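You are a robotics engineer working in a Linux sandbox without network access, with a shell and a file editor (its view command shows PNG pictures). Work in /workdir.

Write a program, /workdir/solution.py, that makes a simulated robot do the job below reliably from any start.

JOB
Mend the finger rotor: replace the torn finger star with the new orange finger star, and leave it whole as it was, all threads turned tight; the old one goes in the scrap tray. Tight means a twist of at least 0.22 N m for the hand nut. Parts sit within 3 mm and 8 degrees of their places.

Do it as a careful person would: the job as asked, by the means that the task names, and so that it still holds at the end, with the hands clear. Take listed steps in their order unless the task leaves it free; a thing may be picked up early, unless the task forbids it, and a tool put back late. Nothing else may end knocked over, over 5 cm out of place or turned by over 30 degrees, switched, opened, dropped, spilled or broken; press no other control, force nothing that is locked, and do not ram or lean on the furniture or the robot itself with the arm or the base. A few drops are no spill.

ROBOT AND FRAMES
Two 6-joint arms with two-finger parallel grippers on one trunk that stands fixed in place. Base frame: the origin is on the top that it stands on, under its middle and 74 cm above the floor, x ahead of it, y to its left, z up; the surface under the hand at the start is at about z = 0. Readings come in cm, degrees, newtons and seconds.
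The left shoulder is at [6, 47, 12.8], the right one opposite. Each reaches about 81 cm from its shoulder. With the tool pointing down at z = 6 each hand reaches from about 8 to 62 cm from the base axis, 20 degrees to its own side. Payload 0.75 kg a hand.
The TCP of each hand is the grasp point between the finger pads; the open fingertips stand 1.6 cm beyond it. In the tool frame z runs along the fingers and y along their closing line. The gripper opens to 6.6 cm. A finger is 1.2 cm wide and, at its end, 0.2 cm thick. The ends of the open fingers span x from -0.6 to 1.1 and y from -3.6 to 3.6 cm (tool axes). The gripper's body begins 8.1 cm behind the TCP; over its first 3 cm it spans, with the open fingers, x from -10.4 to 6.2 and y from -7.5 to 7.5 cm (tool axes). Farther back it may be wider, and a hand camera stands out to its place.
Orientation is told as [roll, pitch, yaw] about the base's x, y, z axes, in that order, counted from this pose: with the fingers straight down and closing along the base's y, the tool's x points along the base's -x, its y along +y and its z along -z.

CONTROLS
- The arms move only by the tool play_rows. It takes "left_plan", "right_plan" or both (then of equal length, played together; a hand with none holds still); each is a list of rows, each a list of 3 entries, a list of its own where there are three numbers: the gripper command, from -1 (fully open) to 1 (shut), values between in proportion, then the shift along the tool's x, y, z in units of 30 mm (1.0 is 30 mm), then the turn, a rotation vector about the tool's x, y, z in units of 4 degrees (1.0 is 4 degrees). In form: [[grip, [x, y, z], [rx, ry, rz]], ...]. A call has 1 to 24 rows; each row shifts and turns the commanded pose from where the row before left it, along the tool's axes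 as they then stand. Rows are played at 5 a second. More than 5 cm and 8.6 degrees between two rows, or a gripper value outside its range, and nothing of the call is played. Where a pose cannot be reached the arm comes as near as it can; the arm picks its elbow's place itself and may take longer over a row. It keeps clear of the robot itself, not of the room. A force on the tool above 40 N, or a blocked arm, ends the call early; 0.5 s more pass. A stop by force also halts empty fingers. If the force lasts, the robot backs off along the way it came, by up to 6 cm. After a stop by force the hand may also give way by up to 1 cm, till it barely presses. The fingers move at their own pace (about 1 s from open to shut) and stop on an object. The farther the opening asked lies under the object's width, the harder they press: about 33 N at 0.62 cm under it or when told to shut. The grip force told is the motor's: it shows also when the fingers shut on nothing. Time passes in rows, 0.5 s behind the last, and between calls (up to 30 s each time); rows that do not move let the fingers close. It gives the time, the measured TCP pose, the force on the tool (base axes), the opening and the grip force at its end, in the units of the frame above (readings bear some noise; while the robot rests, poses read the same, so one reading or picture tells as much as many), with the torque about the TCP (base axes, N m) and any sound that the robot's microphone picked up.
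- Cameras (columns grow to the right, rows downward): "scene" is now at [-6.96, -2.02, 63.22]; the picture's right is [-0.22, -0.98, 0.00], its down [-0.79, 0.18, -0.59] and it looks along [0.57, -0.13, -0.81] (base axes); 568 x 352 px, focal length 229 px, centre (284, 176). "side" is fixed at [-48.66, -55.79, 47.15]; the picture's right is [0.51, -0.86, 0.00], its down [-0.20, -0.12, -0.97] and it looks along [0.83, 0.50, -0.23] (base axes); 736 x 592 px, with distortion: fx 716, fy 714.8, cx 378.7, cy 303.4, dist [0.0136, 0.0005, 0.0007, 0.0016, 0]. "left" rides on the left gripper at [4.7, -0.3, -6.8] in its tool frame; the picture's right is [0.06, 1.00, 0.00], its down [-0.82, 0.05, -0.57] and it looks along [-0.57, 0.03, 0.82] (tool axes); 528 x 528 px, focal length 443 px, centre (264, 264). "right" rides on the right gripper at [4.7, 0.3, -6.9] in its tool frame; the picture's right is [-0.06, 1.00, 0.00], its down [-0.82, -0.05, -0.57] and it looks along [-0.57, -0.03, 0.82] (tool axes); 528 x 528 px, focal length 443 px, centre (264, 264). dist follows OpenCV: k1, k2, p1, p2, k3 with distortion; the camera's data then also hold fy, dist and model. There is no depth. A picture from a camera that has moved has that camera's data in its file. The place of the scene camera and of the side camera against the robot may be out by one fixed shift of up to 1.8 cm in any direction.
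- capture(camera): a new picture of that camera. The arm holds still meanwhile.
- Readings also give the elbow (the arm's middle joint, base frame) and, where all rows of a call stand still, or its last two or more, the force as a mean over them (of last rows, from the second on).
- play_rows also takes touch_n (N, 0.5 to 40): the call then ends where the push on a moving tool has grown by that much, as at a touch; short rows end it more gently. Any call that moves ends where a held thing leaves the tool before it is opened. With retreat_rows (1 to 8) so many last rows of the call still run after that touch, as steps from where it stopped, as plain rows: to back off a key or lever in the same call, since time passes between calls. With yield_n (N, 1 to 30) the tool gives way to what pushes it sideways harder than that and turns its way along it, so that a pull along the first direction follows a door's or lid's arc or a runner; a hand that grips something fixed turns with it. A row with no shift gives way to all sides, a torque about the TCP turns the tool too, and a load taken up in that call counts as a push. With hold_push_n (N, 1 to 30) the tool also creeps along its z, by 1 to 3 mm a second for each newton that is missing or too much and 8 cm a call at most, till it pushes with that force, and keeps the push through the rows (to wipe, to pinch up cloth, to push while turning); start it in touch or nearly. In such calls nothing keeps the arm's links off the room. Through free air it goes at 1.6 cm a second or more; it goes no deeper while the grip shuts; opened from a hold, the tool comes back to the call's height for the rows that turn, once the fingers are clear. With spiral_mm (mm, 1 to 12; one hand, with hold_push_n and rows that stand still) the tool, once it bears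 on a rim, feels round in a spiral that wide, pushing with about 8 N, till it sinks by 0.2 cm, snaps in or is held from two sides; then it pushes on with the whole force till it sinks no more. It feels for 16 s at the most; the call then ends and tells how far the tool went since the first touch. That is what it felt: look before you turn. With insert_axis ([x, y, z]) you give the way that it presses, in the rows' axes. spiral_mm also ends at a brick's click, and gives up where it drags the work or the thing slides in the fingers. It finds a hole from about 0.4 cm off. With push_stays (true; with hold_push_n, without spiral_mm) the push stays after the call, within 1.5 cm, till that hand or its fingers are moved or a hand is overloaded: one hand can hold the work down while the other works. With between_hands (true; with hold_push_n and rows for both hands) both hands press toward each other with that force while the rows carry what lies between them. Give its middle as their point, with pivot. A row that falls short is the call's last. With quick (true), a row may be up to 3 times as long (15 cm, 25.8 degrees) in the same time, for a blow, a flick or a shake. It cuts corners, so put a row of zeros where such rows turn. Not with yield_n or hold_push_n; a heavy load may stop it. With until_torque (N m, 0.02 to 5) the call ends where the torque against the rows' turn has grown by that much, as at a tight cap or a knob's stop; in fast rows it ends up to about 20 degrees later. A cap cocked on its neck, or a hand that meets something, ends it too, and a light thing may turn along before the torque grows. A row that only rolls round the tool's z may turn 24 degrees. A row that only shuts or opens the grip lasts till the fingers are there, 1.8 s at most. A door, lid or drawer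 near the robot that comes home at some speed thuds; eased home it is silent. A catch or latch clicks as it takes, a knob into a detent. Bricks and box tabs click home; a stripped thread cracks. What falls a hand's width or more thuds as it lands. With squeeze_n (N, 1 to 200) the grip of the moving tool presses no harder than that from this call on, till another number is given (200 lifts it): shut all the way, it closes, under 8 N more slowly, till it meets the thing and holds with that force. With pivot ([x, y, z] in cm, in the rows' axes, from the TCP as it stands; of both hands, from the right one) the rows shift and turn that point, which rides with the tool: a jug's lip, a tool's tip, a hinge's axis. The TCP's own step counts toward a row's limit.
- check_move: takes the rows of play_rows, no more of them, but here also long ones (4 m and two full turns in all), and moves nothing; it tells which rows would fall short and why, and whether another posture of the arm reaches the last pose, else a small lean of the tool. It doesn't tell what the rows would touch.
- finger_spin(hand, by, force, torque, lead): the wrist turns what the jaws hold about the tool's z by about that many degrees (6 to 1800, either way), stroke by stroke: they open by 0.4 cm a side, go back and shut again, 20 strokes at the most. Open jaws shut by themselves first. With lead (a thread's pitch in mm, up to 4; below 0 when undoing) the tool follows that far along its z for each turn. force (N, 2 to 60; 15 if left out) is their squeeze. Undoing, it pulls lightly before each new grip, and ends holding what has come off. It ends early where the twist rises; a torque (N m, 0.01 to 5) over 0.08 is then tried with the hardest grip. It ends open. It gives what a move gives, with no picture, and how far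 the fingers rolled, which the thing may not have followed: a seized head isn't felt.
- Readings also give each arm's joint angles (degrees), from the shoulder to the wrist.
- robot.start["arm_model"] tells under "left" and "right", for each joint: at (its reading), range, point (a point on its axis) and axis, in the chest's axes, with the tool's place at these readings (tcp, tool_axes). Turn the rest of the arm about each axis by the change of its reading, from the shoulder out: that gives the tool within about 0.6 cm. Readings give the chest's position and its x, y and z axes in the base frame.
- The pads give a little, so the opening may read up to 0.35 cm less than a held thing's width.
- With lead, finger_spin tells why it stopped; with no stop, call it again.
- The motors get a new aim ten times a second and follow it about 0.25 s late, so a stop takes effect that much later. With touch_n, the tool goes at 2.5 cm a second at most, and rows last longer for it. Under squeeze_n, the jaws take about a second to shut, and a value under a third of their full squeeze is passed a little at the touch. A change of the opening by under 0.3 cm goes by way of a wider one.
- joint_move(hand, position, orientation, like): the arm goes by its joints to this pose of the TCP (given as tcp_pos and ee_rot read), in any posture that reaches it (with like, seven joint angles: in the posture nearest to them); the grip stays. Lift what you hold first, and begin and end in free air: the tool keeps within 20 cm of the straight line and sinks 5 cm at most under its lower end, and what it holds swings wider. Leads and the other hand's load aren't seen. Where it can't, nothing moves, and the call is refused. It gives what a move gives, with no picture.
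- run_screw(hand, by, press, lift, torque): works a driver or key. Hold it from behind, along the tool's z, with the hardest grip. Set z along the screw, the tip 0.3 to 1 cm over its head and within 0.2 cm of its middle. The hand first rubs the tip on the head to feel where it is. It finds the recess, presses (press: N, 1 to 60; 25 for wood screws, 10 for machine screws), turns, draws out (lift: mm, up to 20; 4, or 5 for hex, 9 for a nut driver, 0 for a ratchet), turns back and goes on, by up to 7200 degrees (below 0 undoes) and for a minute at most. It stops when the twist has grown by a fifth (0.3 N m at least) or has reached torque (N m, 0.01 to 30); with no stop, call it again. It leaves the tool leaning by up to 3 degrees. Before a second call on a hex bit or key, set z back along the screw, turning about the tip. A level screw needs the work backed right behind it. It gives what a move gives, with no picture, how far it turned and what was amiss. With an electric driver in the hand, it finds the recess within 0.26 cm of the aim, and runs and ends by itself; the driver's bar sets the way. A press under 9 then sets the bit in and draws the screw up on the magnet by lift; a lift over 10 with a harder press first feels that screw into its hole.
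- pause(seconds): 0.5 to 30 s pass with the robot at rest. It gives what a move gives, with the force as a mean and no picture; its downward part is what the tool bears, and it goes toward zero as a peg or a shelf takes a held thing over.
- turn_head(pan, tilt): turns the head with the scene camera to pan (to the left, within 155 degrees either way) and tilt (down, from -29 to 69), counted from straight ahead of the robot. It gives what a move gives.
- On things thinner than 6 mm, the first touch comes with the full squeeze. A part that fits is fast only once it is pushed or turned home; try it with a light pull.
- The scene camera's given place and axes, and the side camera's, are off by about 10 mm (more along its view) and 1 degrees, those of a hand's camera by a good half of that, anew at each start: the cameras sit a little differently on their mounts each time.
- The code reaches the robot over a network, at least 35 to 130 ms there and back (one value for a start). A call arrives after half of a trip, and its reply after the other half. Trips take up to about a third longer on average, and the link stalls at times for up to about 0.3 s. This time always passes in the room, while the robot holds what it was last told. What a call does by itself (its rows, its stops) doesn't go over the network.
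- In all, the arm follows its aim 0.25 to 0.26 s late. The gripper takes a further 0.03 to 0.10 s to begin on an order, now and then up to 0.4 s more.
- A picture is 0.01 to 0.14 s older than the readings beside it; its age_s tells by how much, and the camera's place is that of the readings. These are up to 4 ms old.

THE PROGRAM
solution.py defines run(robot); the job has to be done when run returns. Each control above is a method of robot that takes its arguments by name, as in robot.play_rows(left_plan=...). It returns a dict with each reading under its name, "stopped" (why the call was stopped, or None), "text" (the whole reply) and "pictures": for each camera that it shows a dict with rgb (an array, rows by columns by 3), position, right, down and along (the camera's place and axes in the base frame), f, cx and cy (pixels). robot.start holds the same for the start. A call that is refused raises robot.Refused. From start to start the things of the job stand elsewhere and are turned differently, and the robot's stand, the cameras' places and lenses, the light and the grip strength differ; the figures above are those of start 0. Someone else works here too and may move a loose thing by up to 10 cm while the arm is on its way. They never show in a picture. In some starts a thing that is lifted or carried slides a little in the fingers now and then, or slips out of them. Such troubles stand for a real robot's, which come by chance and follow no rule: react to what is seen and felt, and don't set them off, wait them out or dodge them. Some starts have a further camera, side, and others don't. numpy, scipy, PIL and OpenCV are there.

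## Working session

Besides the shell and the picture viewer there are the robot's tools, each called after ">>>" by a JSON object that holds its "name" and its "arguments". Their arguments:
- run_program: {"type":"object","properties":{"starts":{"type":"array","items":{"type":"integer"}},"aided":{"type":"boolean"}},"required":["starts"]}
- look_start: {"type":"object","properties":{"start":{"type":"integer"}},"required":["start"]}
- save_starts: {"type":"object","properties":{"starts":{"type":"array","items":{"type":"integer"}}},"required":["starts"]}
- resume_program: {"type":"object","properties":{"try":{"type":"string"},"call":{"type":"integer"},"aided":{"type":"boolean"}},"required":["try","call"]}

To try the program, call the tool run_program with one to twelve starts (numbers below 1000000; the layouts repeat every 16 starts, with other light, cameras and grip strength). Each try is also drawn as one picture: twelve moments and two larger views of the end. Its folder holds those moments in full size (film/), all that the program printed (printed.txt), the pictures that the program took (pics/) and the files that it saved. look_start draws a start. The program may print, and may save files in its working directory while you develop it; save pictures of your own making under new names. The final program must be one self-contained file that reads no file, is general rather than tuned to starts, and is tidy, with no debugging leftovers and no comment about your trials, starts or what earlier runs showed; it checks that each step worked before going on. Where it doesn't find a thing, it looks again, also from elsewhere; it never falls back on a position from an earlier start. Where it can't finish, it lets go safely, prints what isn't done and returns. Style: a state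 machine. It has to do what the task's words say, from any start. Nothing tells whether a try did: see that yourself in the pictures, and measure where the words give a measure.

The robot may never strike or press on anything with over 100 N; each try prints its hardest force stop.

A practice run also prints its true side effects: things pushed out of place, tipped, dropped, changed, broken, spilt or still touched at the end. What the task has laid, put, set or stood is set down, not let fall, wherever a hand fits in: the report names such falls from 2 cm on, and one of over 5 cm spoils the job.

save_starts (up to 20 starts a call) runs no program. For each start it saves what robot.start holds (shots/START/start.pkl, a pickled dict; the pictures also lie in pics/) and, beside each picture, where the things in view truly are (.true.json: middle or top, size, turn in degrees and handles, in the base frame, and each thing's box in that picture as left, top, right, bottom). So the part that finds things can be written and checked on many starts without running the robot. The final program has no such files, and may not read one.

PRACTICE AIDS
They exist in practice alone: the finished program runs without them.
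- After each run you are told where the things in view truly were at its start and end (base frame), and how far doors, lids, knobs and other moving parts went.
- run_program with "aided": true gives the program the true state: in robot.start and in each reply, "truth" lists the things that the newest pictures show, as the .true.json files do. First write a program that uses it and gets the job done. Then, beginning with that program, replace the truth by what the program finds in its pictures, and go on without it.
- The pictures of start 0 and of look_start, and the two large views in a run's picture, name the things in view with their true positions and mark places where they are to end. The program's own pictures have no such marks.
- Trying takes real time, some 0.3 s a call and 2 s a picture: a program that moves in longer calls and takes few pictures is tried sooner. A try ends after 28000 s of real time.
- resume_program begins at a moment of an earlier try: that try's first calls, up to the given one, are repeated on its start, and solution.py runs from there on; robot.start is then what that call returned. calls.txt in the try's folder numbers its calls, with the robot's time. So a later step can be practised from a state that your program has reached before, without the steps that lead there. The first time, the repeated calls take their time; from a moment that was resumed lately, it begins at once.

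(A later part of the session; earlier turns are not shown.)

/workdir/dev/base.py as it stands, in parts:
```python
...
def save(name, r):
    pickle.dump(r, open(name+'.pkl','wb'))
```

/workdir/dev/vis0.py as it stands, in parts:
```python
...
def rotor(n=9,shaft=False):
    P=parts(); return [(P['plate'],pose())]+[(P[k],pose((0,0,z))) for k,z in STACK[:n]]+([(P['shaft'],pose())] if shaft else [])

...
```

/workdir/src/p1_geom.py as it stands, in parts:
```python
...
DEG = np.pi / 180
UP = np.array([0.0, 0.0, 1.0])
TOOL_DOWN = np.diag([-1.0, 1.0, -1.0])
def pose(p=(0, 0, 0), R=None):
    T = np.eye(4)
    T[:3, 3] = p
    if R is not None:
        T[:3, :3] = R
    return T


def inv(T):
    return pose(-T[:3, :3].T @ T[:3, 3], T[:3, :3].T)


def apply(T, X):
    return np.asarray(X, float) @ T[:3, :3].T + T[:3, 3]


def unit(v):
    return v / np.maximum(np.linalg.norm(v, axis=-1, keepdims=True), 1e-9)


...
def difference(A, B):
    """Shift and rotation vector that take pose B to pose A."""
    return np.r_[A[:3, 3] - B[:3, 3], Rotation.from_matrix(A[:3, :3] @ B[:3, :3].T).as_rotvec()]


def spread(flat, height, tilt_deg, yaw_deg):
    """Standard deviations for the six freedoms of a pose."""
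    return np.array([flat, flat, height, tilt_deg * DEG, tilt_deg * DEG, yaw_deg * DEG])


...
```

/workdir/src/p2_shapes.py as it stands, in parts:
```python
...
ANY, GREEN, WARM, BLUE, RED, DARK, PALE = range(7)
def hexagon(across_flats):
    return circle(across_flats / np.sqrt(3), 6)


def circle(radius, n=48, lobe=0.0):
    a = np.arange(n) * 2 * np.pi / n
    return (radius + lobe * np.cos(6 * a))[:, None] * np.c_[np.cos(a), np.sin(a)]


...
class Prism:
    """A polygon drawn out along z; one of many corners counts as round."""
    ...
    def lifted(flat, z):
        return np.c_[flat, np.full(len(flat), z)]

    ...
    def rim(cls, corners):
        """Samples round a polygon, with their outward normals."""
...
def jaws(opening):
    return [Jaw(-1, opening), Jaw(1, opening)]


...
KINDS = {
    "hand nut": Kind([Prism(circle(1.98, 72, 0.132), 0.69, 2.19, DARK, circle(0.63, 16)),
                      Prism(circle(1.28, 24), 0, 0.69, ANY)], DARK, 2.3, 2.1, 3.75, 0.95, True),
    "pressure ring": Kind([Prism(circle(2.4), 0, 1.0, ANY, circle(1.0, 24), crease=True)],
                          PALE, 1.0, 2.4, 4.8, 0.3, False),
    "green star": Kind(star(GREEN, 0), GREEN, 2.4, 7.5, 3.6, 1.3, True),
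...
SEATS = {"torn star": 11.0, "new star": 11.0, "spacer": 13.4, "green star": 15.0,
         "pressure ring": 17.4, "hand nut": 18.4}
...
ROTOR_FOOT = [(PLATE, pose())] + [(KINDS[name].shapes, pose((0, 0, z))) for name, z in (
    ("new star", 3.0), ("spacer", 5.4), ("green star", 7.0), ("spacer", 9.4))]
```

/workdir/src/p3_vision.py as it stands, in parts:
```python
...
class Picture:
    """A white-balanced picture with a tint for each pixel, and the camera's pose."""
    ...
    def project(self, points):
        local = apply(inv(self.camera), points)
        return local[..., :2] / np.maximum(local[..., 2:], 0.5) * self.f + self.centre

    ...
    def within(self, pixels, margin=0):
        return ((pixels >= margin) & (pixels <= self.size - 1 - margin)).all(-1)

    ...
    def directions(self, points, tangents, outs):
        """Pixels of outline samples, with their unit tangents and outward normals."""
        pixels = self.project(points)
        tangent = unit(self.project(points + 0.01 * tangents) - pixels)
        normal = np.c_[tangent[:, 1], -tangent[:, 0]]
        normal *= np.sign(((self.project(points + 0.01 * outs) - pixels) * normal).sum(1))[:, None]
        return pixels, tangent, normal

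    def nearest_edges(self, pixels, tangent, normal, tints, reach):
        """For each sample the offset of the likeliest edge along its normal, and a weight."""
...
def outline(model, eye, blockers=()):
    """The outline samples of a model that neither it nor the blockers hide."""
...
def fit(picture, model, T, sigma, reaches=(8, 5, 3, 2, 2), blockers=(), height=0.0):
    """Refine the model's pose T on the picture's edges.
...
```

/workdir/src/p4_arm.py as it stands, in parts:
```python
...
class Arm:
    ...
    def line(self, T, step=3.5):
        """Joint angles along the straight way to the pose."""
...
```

View /workdir/v/m.png

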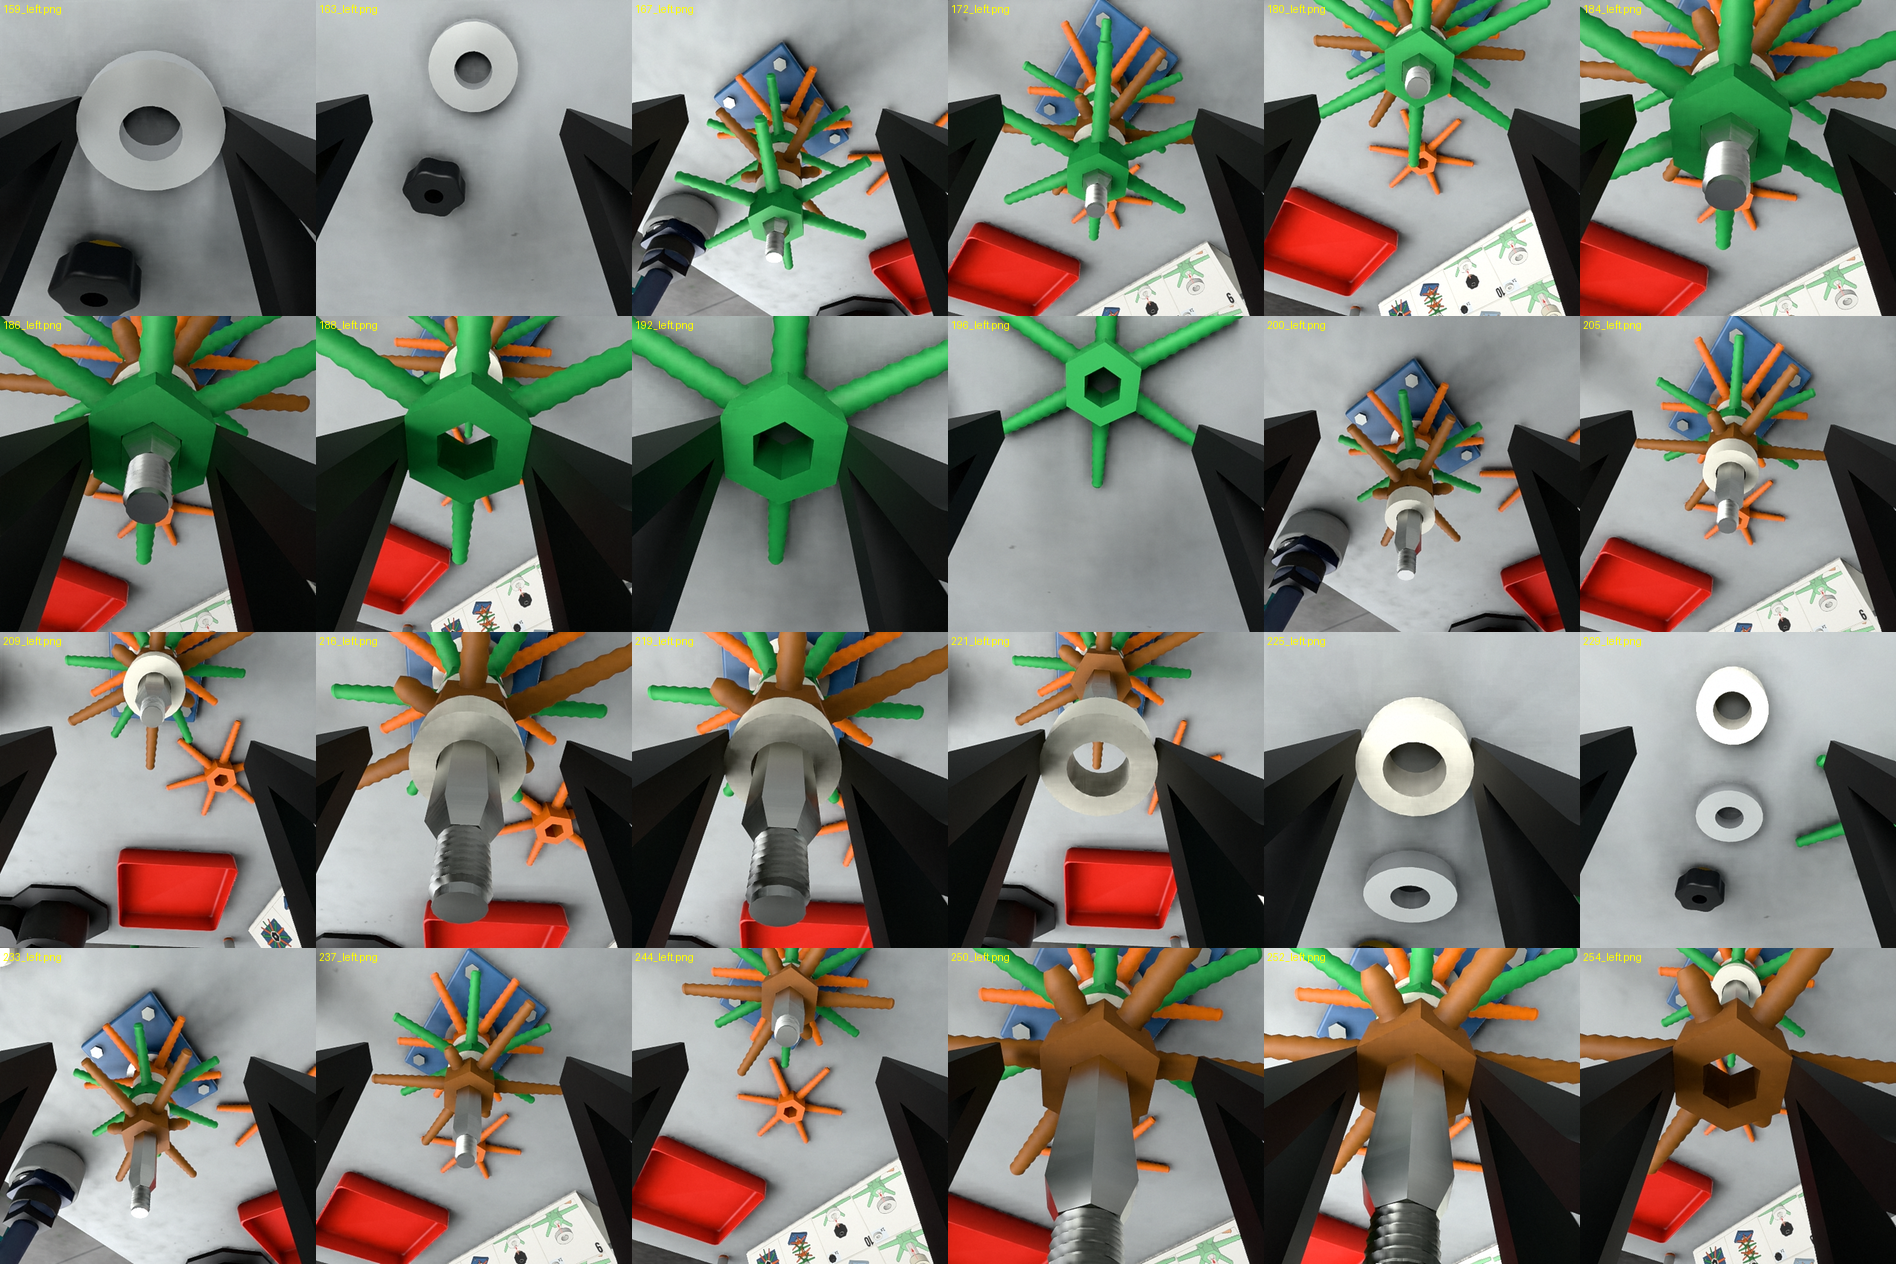

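View /workdir/v/m2.png

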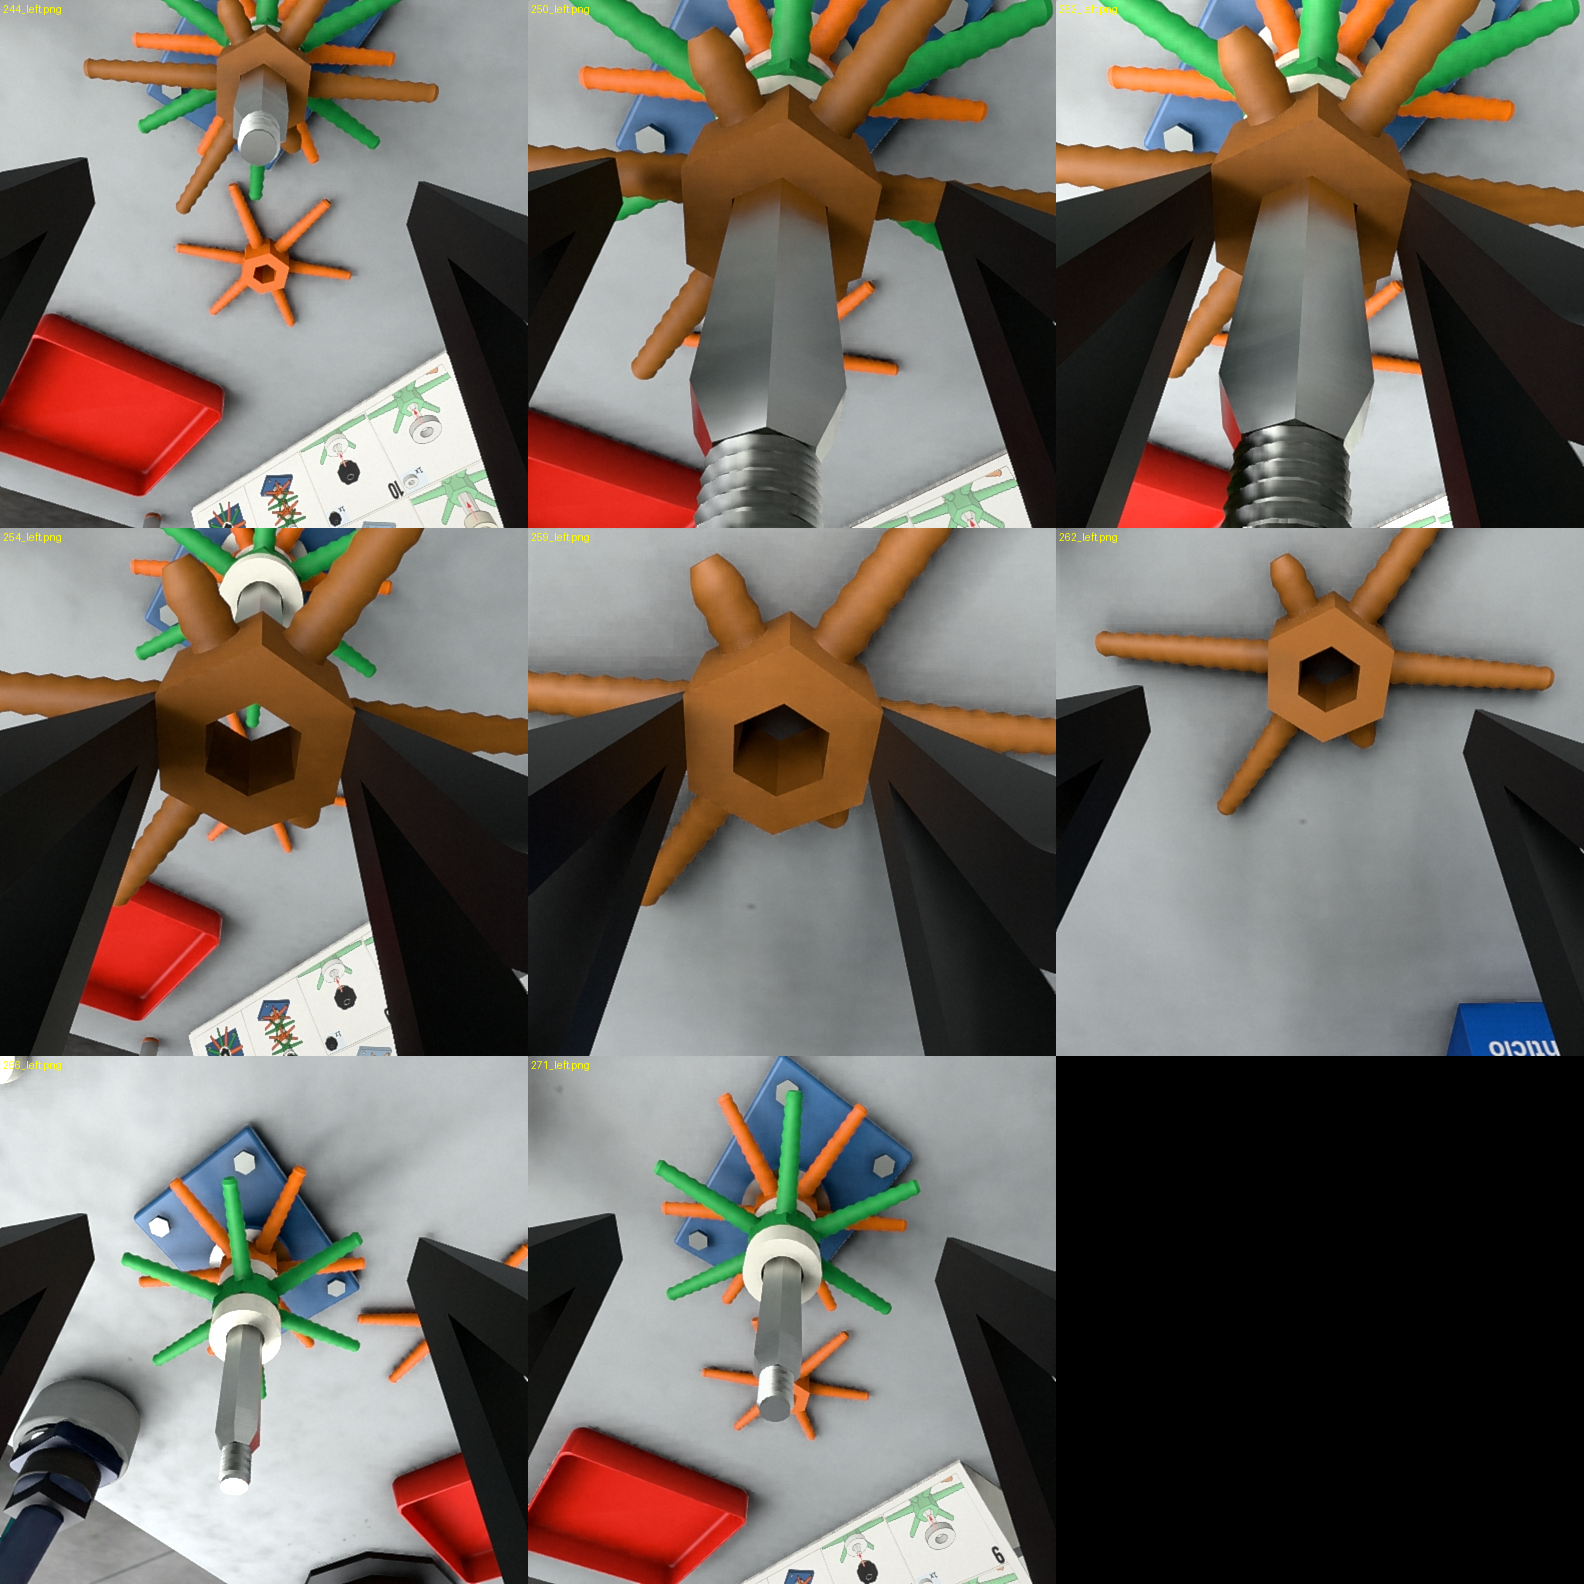

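```bash
cd /workdir && cat > dev/lib.py <<'E'
import glob,pickle,sys,time
from PIL import Image
for _f in sorted(glob.glob('/workdir/src/p*.py')): exec(compile(open(_f).read(),_f,'exec'))
np.set_printoptions(precision=2, suppress=True, linewidth=200)
def d6(A, B): return difference(A, B) * [1, 1, 1, 1 / DEG, 1 / DEG, 1 / DEG]
def p6(T): return d6(T, pose())
def overlay(shot,pic,model,blockers=(),scale=2,col=(0,255,255),im=None):
    if im is None: im=cv2.resize(shot['rgb'],None,fx=scale,fy=scale,interpolation=cv2.INTER_CUBIC)
    for uv in pic.project(outline(model,pic.eye,blockers)[0]):
        if np.abs(uv).max()<3000: cv2.circle(im,tuple(np.rint(((uv+0.5)*scale-0.5)*16).astype(int).tolist()),18,col,-1,cv2.LINE_AA,4)
    return im
def sheet(ims,cols,path):
    h=max(i.shape[0] for i in ims); w=max(i.shape[1] for i in ims); rows=-(-len(ims)//cols)
    out=np.zeros((rows*h,cols*w,3),np.uint8)
    for k,i in enumerate(ims): out[k//cols*h:k//cols*h+i.shape[0],k%cols*w:k%cols*w+i.shape[1]]=i
    Image.fromarray(out).save(path)
E
cat > dev/t7.py <<'E'
exec(open('/workdir/dev/lib.py').read())
log=pickle.load(open('runs/008_start0/log.pkl','rb')); views=pickle.load(open('runs/008_start0/views.pkl','rb')); ze,mount,rotor=pickle.load(open('runs/008_start0/cal.pkl','rb'))
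def whole(names): return ROTOR_FOOT + [(KINDS[n].shapes, pose((0,0,SEATS[n]))) for n in names]
from scipy.optimize import minimize_scalar
def score(pic,model,bl,sel=None):
    P,G,O,K=outline(model,pic.eye,bl); uv,t,n=pic.directions(P,G,O); k=pic.within(uv,4)
    if not k.any(): return 0
    off,w=pic.nearest_edges(uv[k],t[k],n[k],K[k]*0,3); return (w*np.exp(-.5*(off/.7)**2)).sum()/k.sum()
ims=[]
for i,cam,tool,op,stack,held in views:
    shot=log[i][2]['pictures']['left']; pic=Picture(shot,cam); bl=[(jaws(op),tool)]
    if held:
        K=KINDS[held]; T=tool@pose(R=TOOL_DOWN)@pose((0,0,-1.6-K.pinch))
        f=fit(pic,[(K.shapes,pose())],T,spread(.3,.3,3,3),(14,10,7,5,3,2,2),bl,K.height/2)
        res=[]
        for b in np.arange(1.6,2.2,.01):
            sh=Prism(circle(5),K.height-.01,K.height,ANY,hexagon(b) if K.hexed else circle(b/2,24))
            p,n=sh.rim(sh.bore); P=apply(f.pose,sh.lifted(p,K.height)); O=sh.lifted(n,0)@f.pose[:3,:3].T
            uv,t,nn=pic.directions(P,np.cross(f.pose[:3,2],O),O); off,w=pic.nearest_edges(uv,t,nn,np.zeros(len(P),int),3); res.append(((w*np.exp(-.5*(off/.8)**2)).sum(),b))
        print(i,held,'q %.2f'%f.quality,d6(inv(T)@f.pose,pose()),'sd',np.sqrt(np.diag(f.covariance))*[1,1,1,57,57,57],'bore %.2f'%max(res)[1],'z %.2f'%f.pose[2,3])
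    elif tool[2,3]>12:
        f=fit(pic,whole(stack),rotor,spread(.15,.15,.3,.3),blockers=bl,height=15)
        print(i,stack[-1:] ,'q %.2f'%f.quality,d6(f.pose@pose(18*UP),rotor@pose(18*UP)))
        if len(stack)<=2 and len(ims)<6 and i>176:
            sh=[Prism(hexagon(1.6),11,17.1,ANY),Prism(hexagon(1.2),17.1,17.9,ANY,crease=True),Prism(circle(.6,24),17.9,19.7,ANY,crease=True)]
            ims.append(overlay(shot,pic,[(sh,f.pose)],(),3)[:,450:1150])
sheet(ims,6,'v/a.png')
E
python3 dev/t7.py
```

```text
120 ['pressure ring'] q 0.86 [-0.01 -0.01  0.02  0.04 -0.05  0.03]
123 ['pressure ring'] q 0.83 [ 0.01 -0.01  0.02  0.11 -0.05  0.01]
125 pressure ring q 0.74 [ 0.03  0.01  0.06 -0.17  0.41  0.05] sd [0.01 0.01 0.03 0.57 0.64 2.84] bore 2.06 z 17.43
127 pressure ring q 0.73 [ 0.04  0.    0.06 -0.24  0.48 -0.06] sd [0.01 0.01 0.03 0.63 0.66 2.8 ] bore 2.08 z 23.07
131 pressure ring q 0.73 [ 0.04  0.    0.05  0.05 -0.51  0.05] sd [0.01 0.01 0.02 0.7  0.65 2.74] bore 2.07 z 0.00
138 ['green star'] q 0.89 [-0.02 -0.   -0.02 -0.02 -0.    0.03]
142 ['green star'] q 0.87 [ 0.03 -0.01 -0.01 -0.02  0.02  0.07]
150 ['green star'] q 0.88 [ 0.03 -0.   -0.01  0.01 -0.01 -0.01]
153 ['green star'] q 0.80 [ 0.03 -0.01 -0.02  0.09 -0.04  0.03]
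155 green star q 0.59 [-0.21  0.    0.19 -0.15  0.07 -0.14] sd [0.01 0.02 0.03 0.3  0.41 0.12] bore 1.78 z 15.00
157 green star q 0.67 [-0.2  -0.    0.19 -0.13 -0.   -0.16] sd [0.01 0.01 0.03 0.29 0.38 0.11] bore 1.79 z 22.11
161 green star q 0.69 [-0.21  0.    0.19 -0.08  0.07 -0.12] sd [0.01 0.01 0.03 0.41 0.25 0.11] bore 1.79 z -0.02
168 ['spacer'] q 0.84 [-0.04 -0.02 -0.01 -0.07 -0.01  0.02]
172 ['spacer'] q 0.84 [ 0.02  0.   -0.01  0.03 -0.01  0.05]
176 ['spacer'] q 0.80 [-0.   -0.02 -0.02 -0.   -0.04  0.02]
183 ['spacer'] q 0.67 [-0.   -0.03 -0.02 -0.01 -0.03  0.01]
185 spacer q 0.61 [ 0.13  0.01 -0.13  0.56 -1.32  0.13] sd [0.01 0.01 0.04 0.68 0.76 2.86] bore 2.01 z 13.41
187 spacer q 0.58 [ 0.11  0.01 -0.04  1.08 -1.59 -0.03] sd [0.01 0.02 0.04 0.76 1.01 2.95] bore 2.01 z 23.03
191 spacer q 0.79 [ 0.13  0.01 -0.15  0.32 -0.8   0.05] sd [0.02 0.01 0.03 0.83 0.59 2.88] bore 2.07 z -0.02
198 ['torn star'] q 0.82 [-0.04  0.01 -0.01  0.02 -0.04  0.04]
202 ['torn star'] q 0.82 [ 0.   -0.02 -0.    0.04 -0.07  0.02]
208 ['torn star'] q 0.79 [0.02 0.02 0.01 0.07 0.03 0.01]
214 ['torn star'] q 0.60 [ 0.02  0.    0.03  0.01 -0.02 -0.19]
216 torn star q 0.47 [-0.03 -0.01 -0.16 -0.29  0.35 -1.31] sd [0.01 0.02 0.04 0.91 0.44 0.25] bore 1.84 z 11.05
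218 torn star q 0.61 [-0.02 -0.03 -0.16 -0.44 -1.07 -1.34] sd [0.01 0.02 0.04 0.63 0.39 0.21] bore 1.72 z 21.96
222 torn star q 0.60 [-0.02 -0.02 -0.16 -0.48 -0.87 -1.31] sd [0.02 0.01 0.03 0.46 0.4  0.18] bore 1.80 z 0.02
229 [] q 0.87 [-0.04  0.02 -0.03  0.04 -0.05 -0.15]
233 [] q 0.87 [ 0.01 -0.01  0.01  0.03 -0.   -0.1 ]
```

View /workdir/v/a.png

```text
read_image /workdir/v/a.png failed: ret.returncode=1, ret.stderr=b'convert: the picture is 4200x1584 pixels; each side may be at most 4096\n'
```

```bash
cd /workdir && python3 -c "
from PIL import Image
im=Image.open('v/a.png'); im=im.crop((700,300,4200,1584)); im.resize((1750,642),Image.LANCZOS).save('v/b.png')"
cat > dev/t8.py <<'E'
exec(open('/workdir/dev/lib.py').read())
log=pickle.load(open('runs/008_start0/log.pkl','rb')); views=pickle.load(open('runs/008_start0/views.pkl','rb')); ze,mount,rotor=pickle.load(open('runs/008_start0/cal.pkl','rb'))
ims=[]
for i,cam,tool,op,stack,held in views:
    if i not in (183,214,233,229,153): continue
    shot=log[i][2]['pictures']['left']; pic=Picture(shot,cam)
    # rectify: vertical plane through the axis facing the camera
    side=unit(np.cross(UP,pic.eye-rotor[:3,3]))
    zs=np.arange(20.5,15,-.005); xs=np.arange(-1.2,1.2,.005)
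    P=rotor[:3,3]+zs[:,None,None]*UP+xs[None,:,None]*side
    im=cv2.remap(shot['rgb'],pic.project(P).astype(np.float32),None,cv2.INTER_CUBIC)
    for z in np.arange(15,20.5,.5):
        y=int((20.5-z)/.005); cv2.line(im,(0,y),(30,y),(255,255,0)); cv2.putText(im,'%.1f'%z,(0,y-3),0,.5,(255,255,0))
    for x in (-.8,-.6,.6,.8): im[::6,int((x+1.2)/.005)]=(0,255,255)
    ims.append(im)
sheet(ims,5,'v/a.png')
E
python3 dev/t8.py
```

```text
(no output)
```

View /workdir/v/a.png

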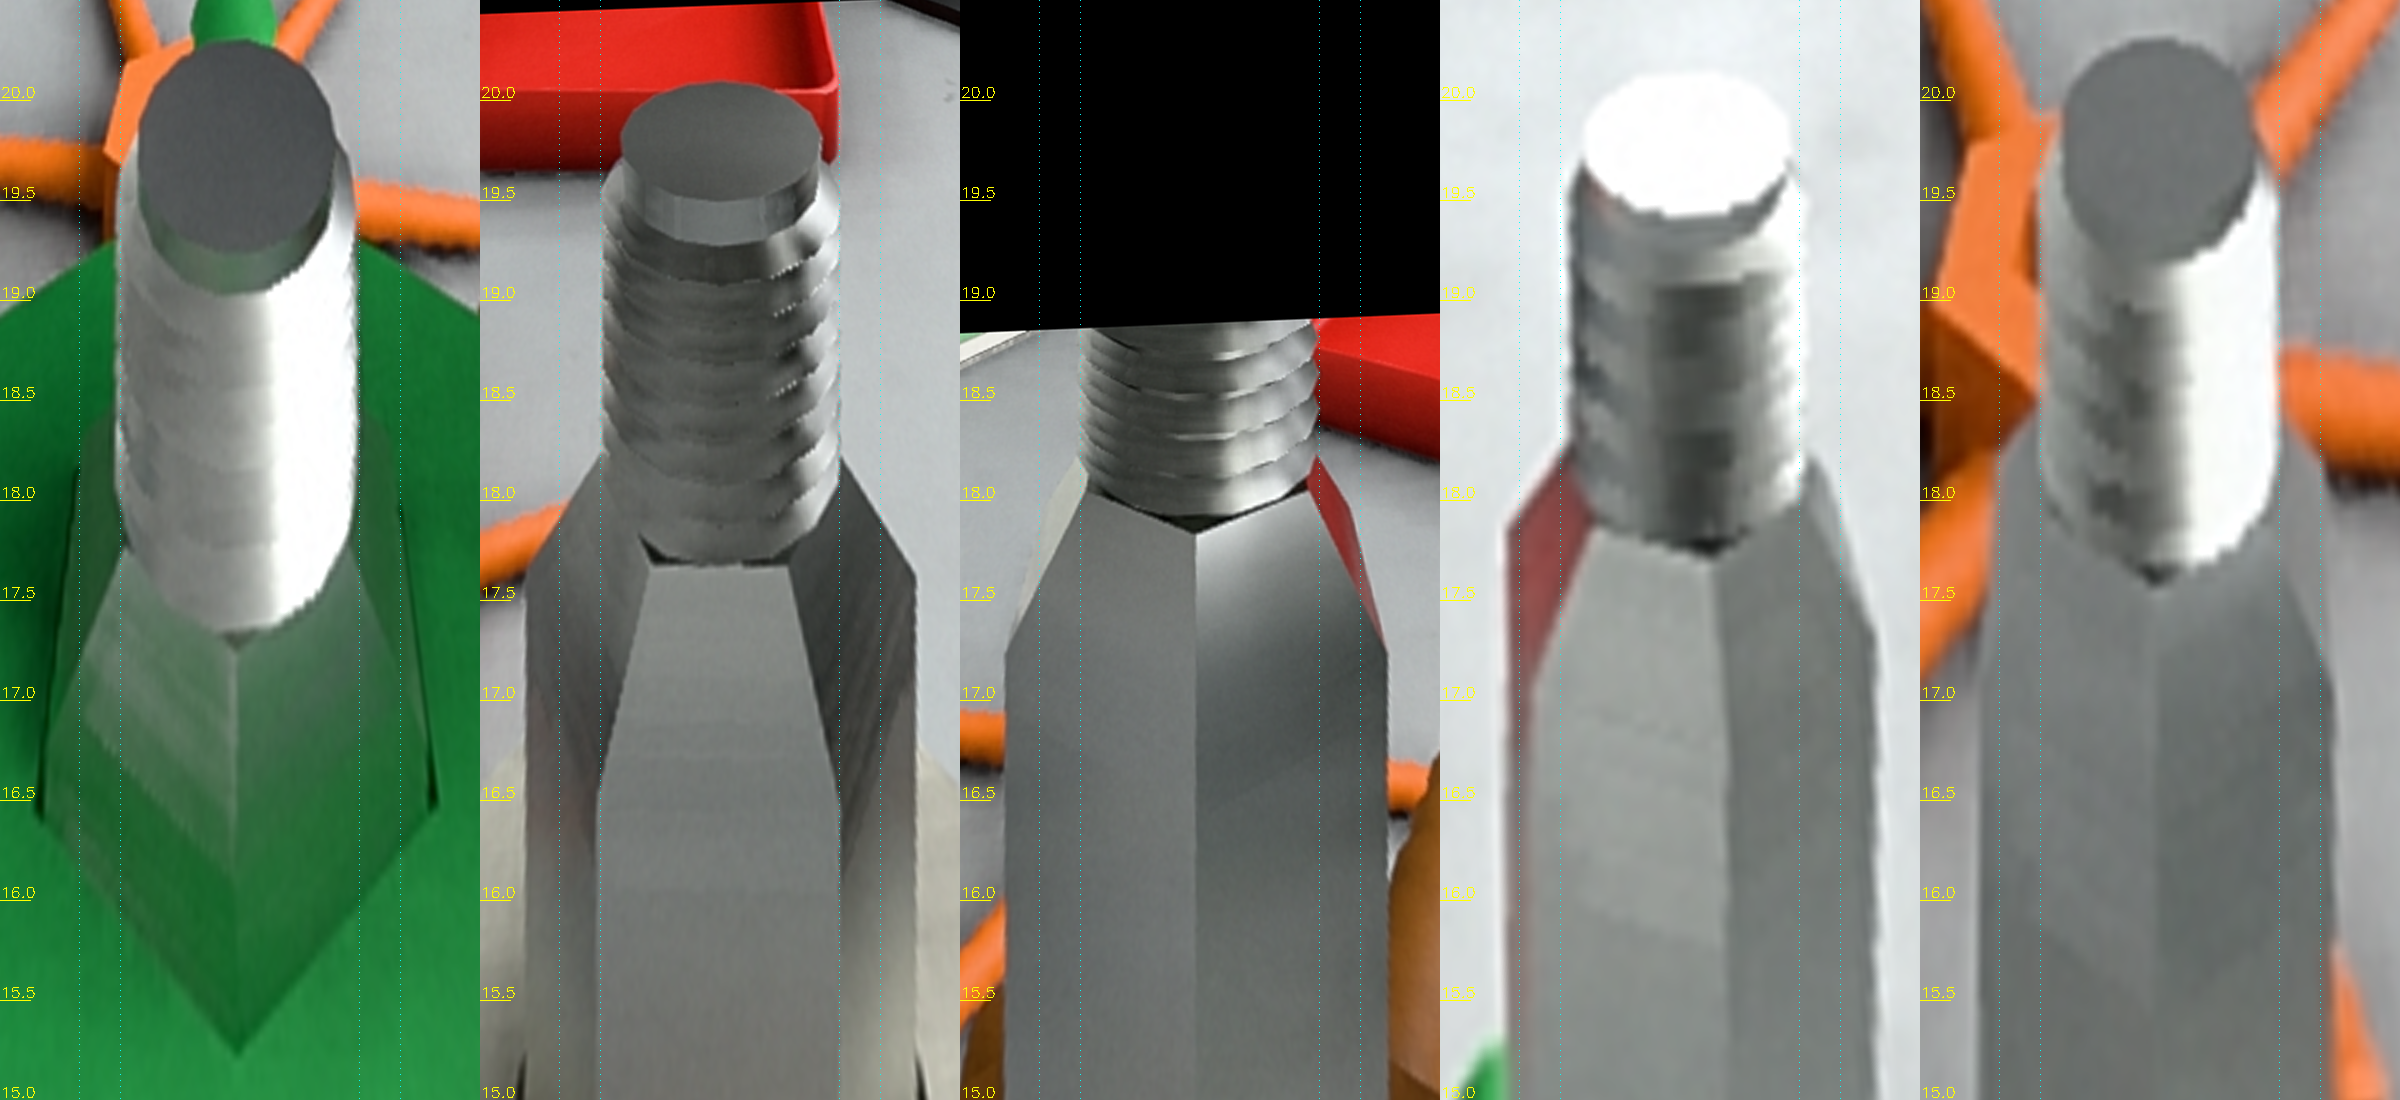

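```bash
cd /workdir && python3 - <<'E'
import pickle,numpy as np
from PIL import Image
ims=[pickle.load(open(f'shots/{s}/start.pkl','rb'))['pictures']['scene']['rgb'] for s in range(16)]
h=max(i.shape[0] for i in ims); w=max(i.shape[1] for i in ims); print([i.shape for i in ims])
out=np.zeros((4*h,4*w,3),np.uint8)
for k,i in enumerate(ims): out[k//4*h:k//4*h+i.shape[0],k%4*w:k%4*w+i.shape[1]]=i
Image.fromarray(out).save('v/a.png')
for s in range(16):
    d=pickle.load(open(f'shots/{s}/start.pkl','rb')); print(s,d['left_tcp_pos'],d['left_ee_rot'],d['right_tcp_pos'],d['right_ee_rot'],d['head pan, tilt'],d['pictures']['scene']['position'],round(d['pictures']['scene']['f']))
E
```

```text
[(352, 568, 3), (352, 568, 3), (352, 568, 3), (352, 568, 3), (352, 568, 3), (352, 568, 3), (352, 568, 3), (352, 568, 3), (352, 568, 3), (352, 568, 3), (352, 568, 3), (352, 568, 3), (352, 568, 3), (352, 568, 3), (352, 568, 3), (352, 568, 3)]
0 [30.05, 46.98, 35.38] [0.1, 0.3, -0.1] [29.71, -19.39, 35.78] [-0.5, 0.3, 0.1] [-12.6, 53.9] [-6.96 -2.02 63.22] 229
1 [30.1, 46.97, 35.49] [0.1, 0.4, 0.1] [25.25, -14.3, 35.79] [-0.6, 0.3, 0.0] [-9.1, 58.1] [-7.49 -1.36 62.57] 291
2 [30.12, 47.0, 35.71] [0.1, 0.4, -0.2] [30.08, -18.85, 35.76] [-0.6, 0.3, 0.0] [-28.6, 57.2] [-8.3  -4.2  62.71] 240
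3 [30.06, 47.02, 35.68] [0.0, 0.3, -0.1] [30.36, -28.89, 35.82] [-0.3, 0.3, 0.1] [-35.9, 55.4] [-8.68 -5.31 62.98] 266
4 [30.07, 46.98, 35.53] [0.1, 0.3, 0.0] [25.15, -14.54, 35.74] [-0.6, 0.3, -0.1] [-7.9, 62.6] [-8.2  -1.08 61.92] 285
5 [30.1, 47.03, 35.36] [0.0, 0.4, -0.2] [30.1, -18.71, 35.8] [-0.4, 0.3, 0.0] [-9.7, 52.9] [-6.72 -1.59 63.39] 272
6 [30.08, 46.97, 35.59] [0.1, 0.4, 0.1] [28.55, -21.06, 35.81] [-0.4, 0.3, 0.0] [-1.5, 64.2] [-8.4  -0.19 61.71] 224
7 [30.08, 47.02, 35.55] [0.1, 0.4, -0.1] [30.56, -18.01, 35.76] [-0.5, 0.3, -0.1] [-16.7, 53.4] [-7.05 -2.69 63.31] 223
8 [30.04, 46.99, 35.42] [0.2, 0.4, 0.0] [28.02, -21.71, 35.82] [-0.5, 0.3, 0.0] [-7.0, 53.1] [-6.68 -1.14 63.36] 255
9 [30.09, 46.99, 35.62] [0.1, 0.3, 0.0] [29.52, -19.6, 35.79] [-0.5, 0.3, 0.0] [-24.0, 54.1] [-7.56 -3.75 63.2 ] 221
10 [30.1, 47.03, 35.26] [0.1, 0.4, -0.2] [30.12, -18.76, 35.77] [-0.5, 0.4, 0.1] [-21.7, 55.6] [-7.63 -3.32 62.96] 281
11 [30.08, 47.0, 35.47] [0.1, 0.5, -0.2] [28.2, -21.46, 35.83] [-0.4, 0.3, -0.1] [-23.7, 68.8] [-9.78 -2.73 61.13] 219
12 [30.09, 46.99, 35.44] [0.1, 0.4, 0.1] [29.55, -19.47, 35.78] [-0.4, 0.3, -0.1] [-21.2, 52.7] [-7.2  -3.42 63.42] 233
13 [30.06, 47.0, 35.61] [0.1, 0.4, -0.2] [25.3, -14.22, 35.72] [-0.6, 0.3, 0.0] [-3.8, 62.9] [-8.18 -0.51 61.88] 281
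14 [30.09, 46.96, 35.52] [0.1, 0.4, 0.1] [29.19, -20.05, 35.84] [-0.4, 0.2, -0.1] [-27.3, 56.0] [-8.05 -4.1  62.89] 239
15 [30.05, 47.04, 35.41] [0.1, 0.4, -0.1] [30.48, -18.16, 35.77] [-0.4, 0.4, 0.0] [-31.9, 52.5] [-7.96 -5.01 63.45] 216
```

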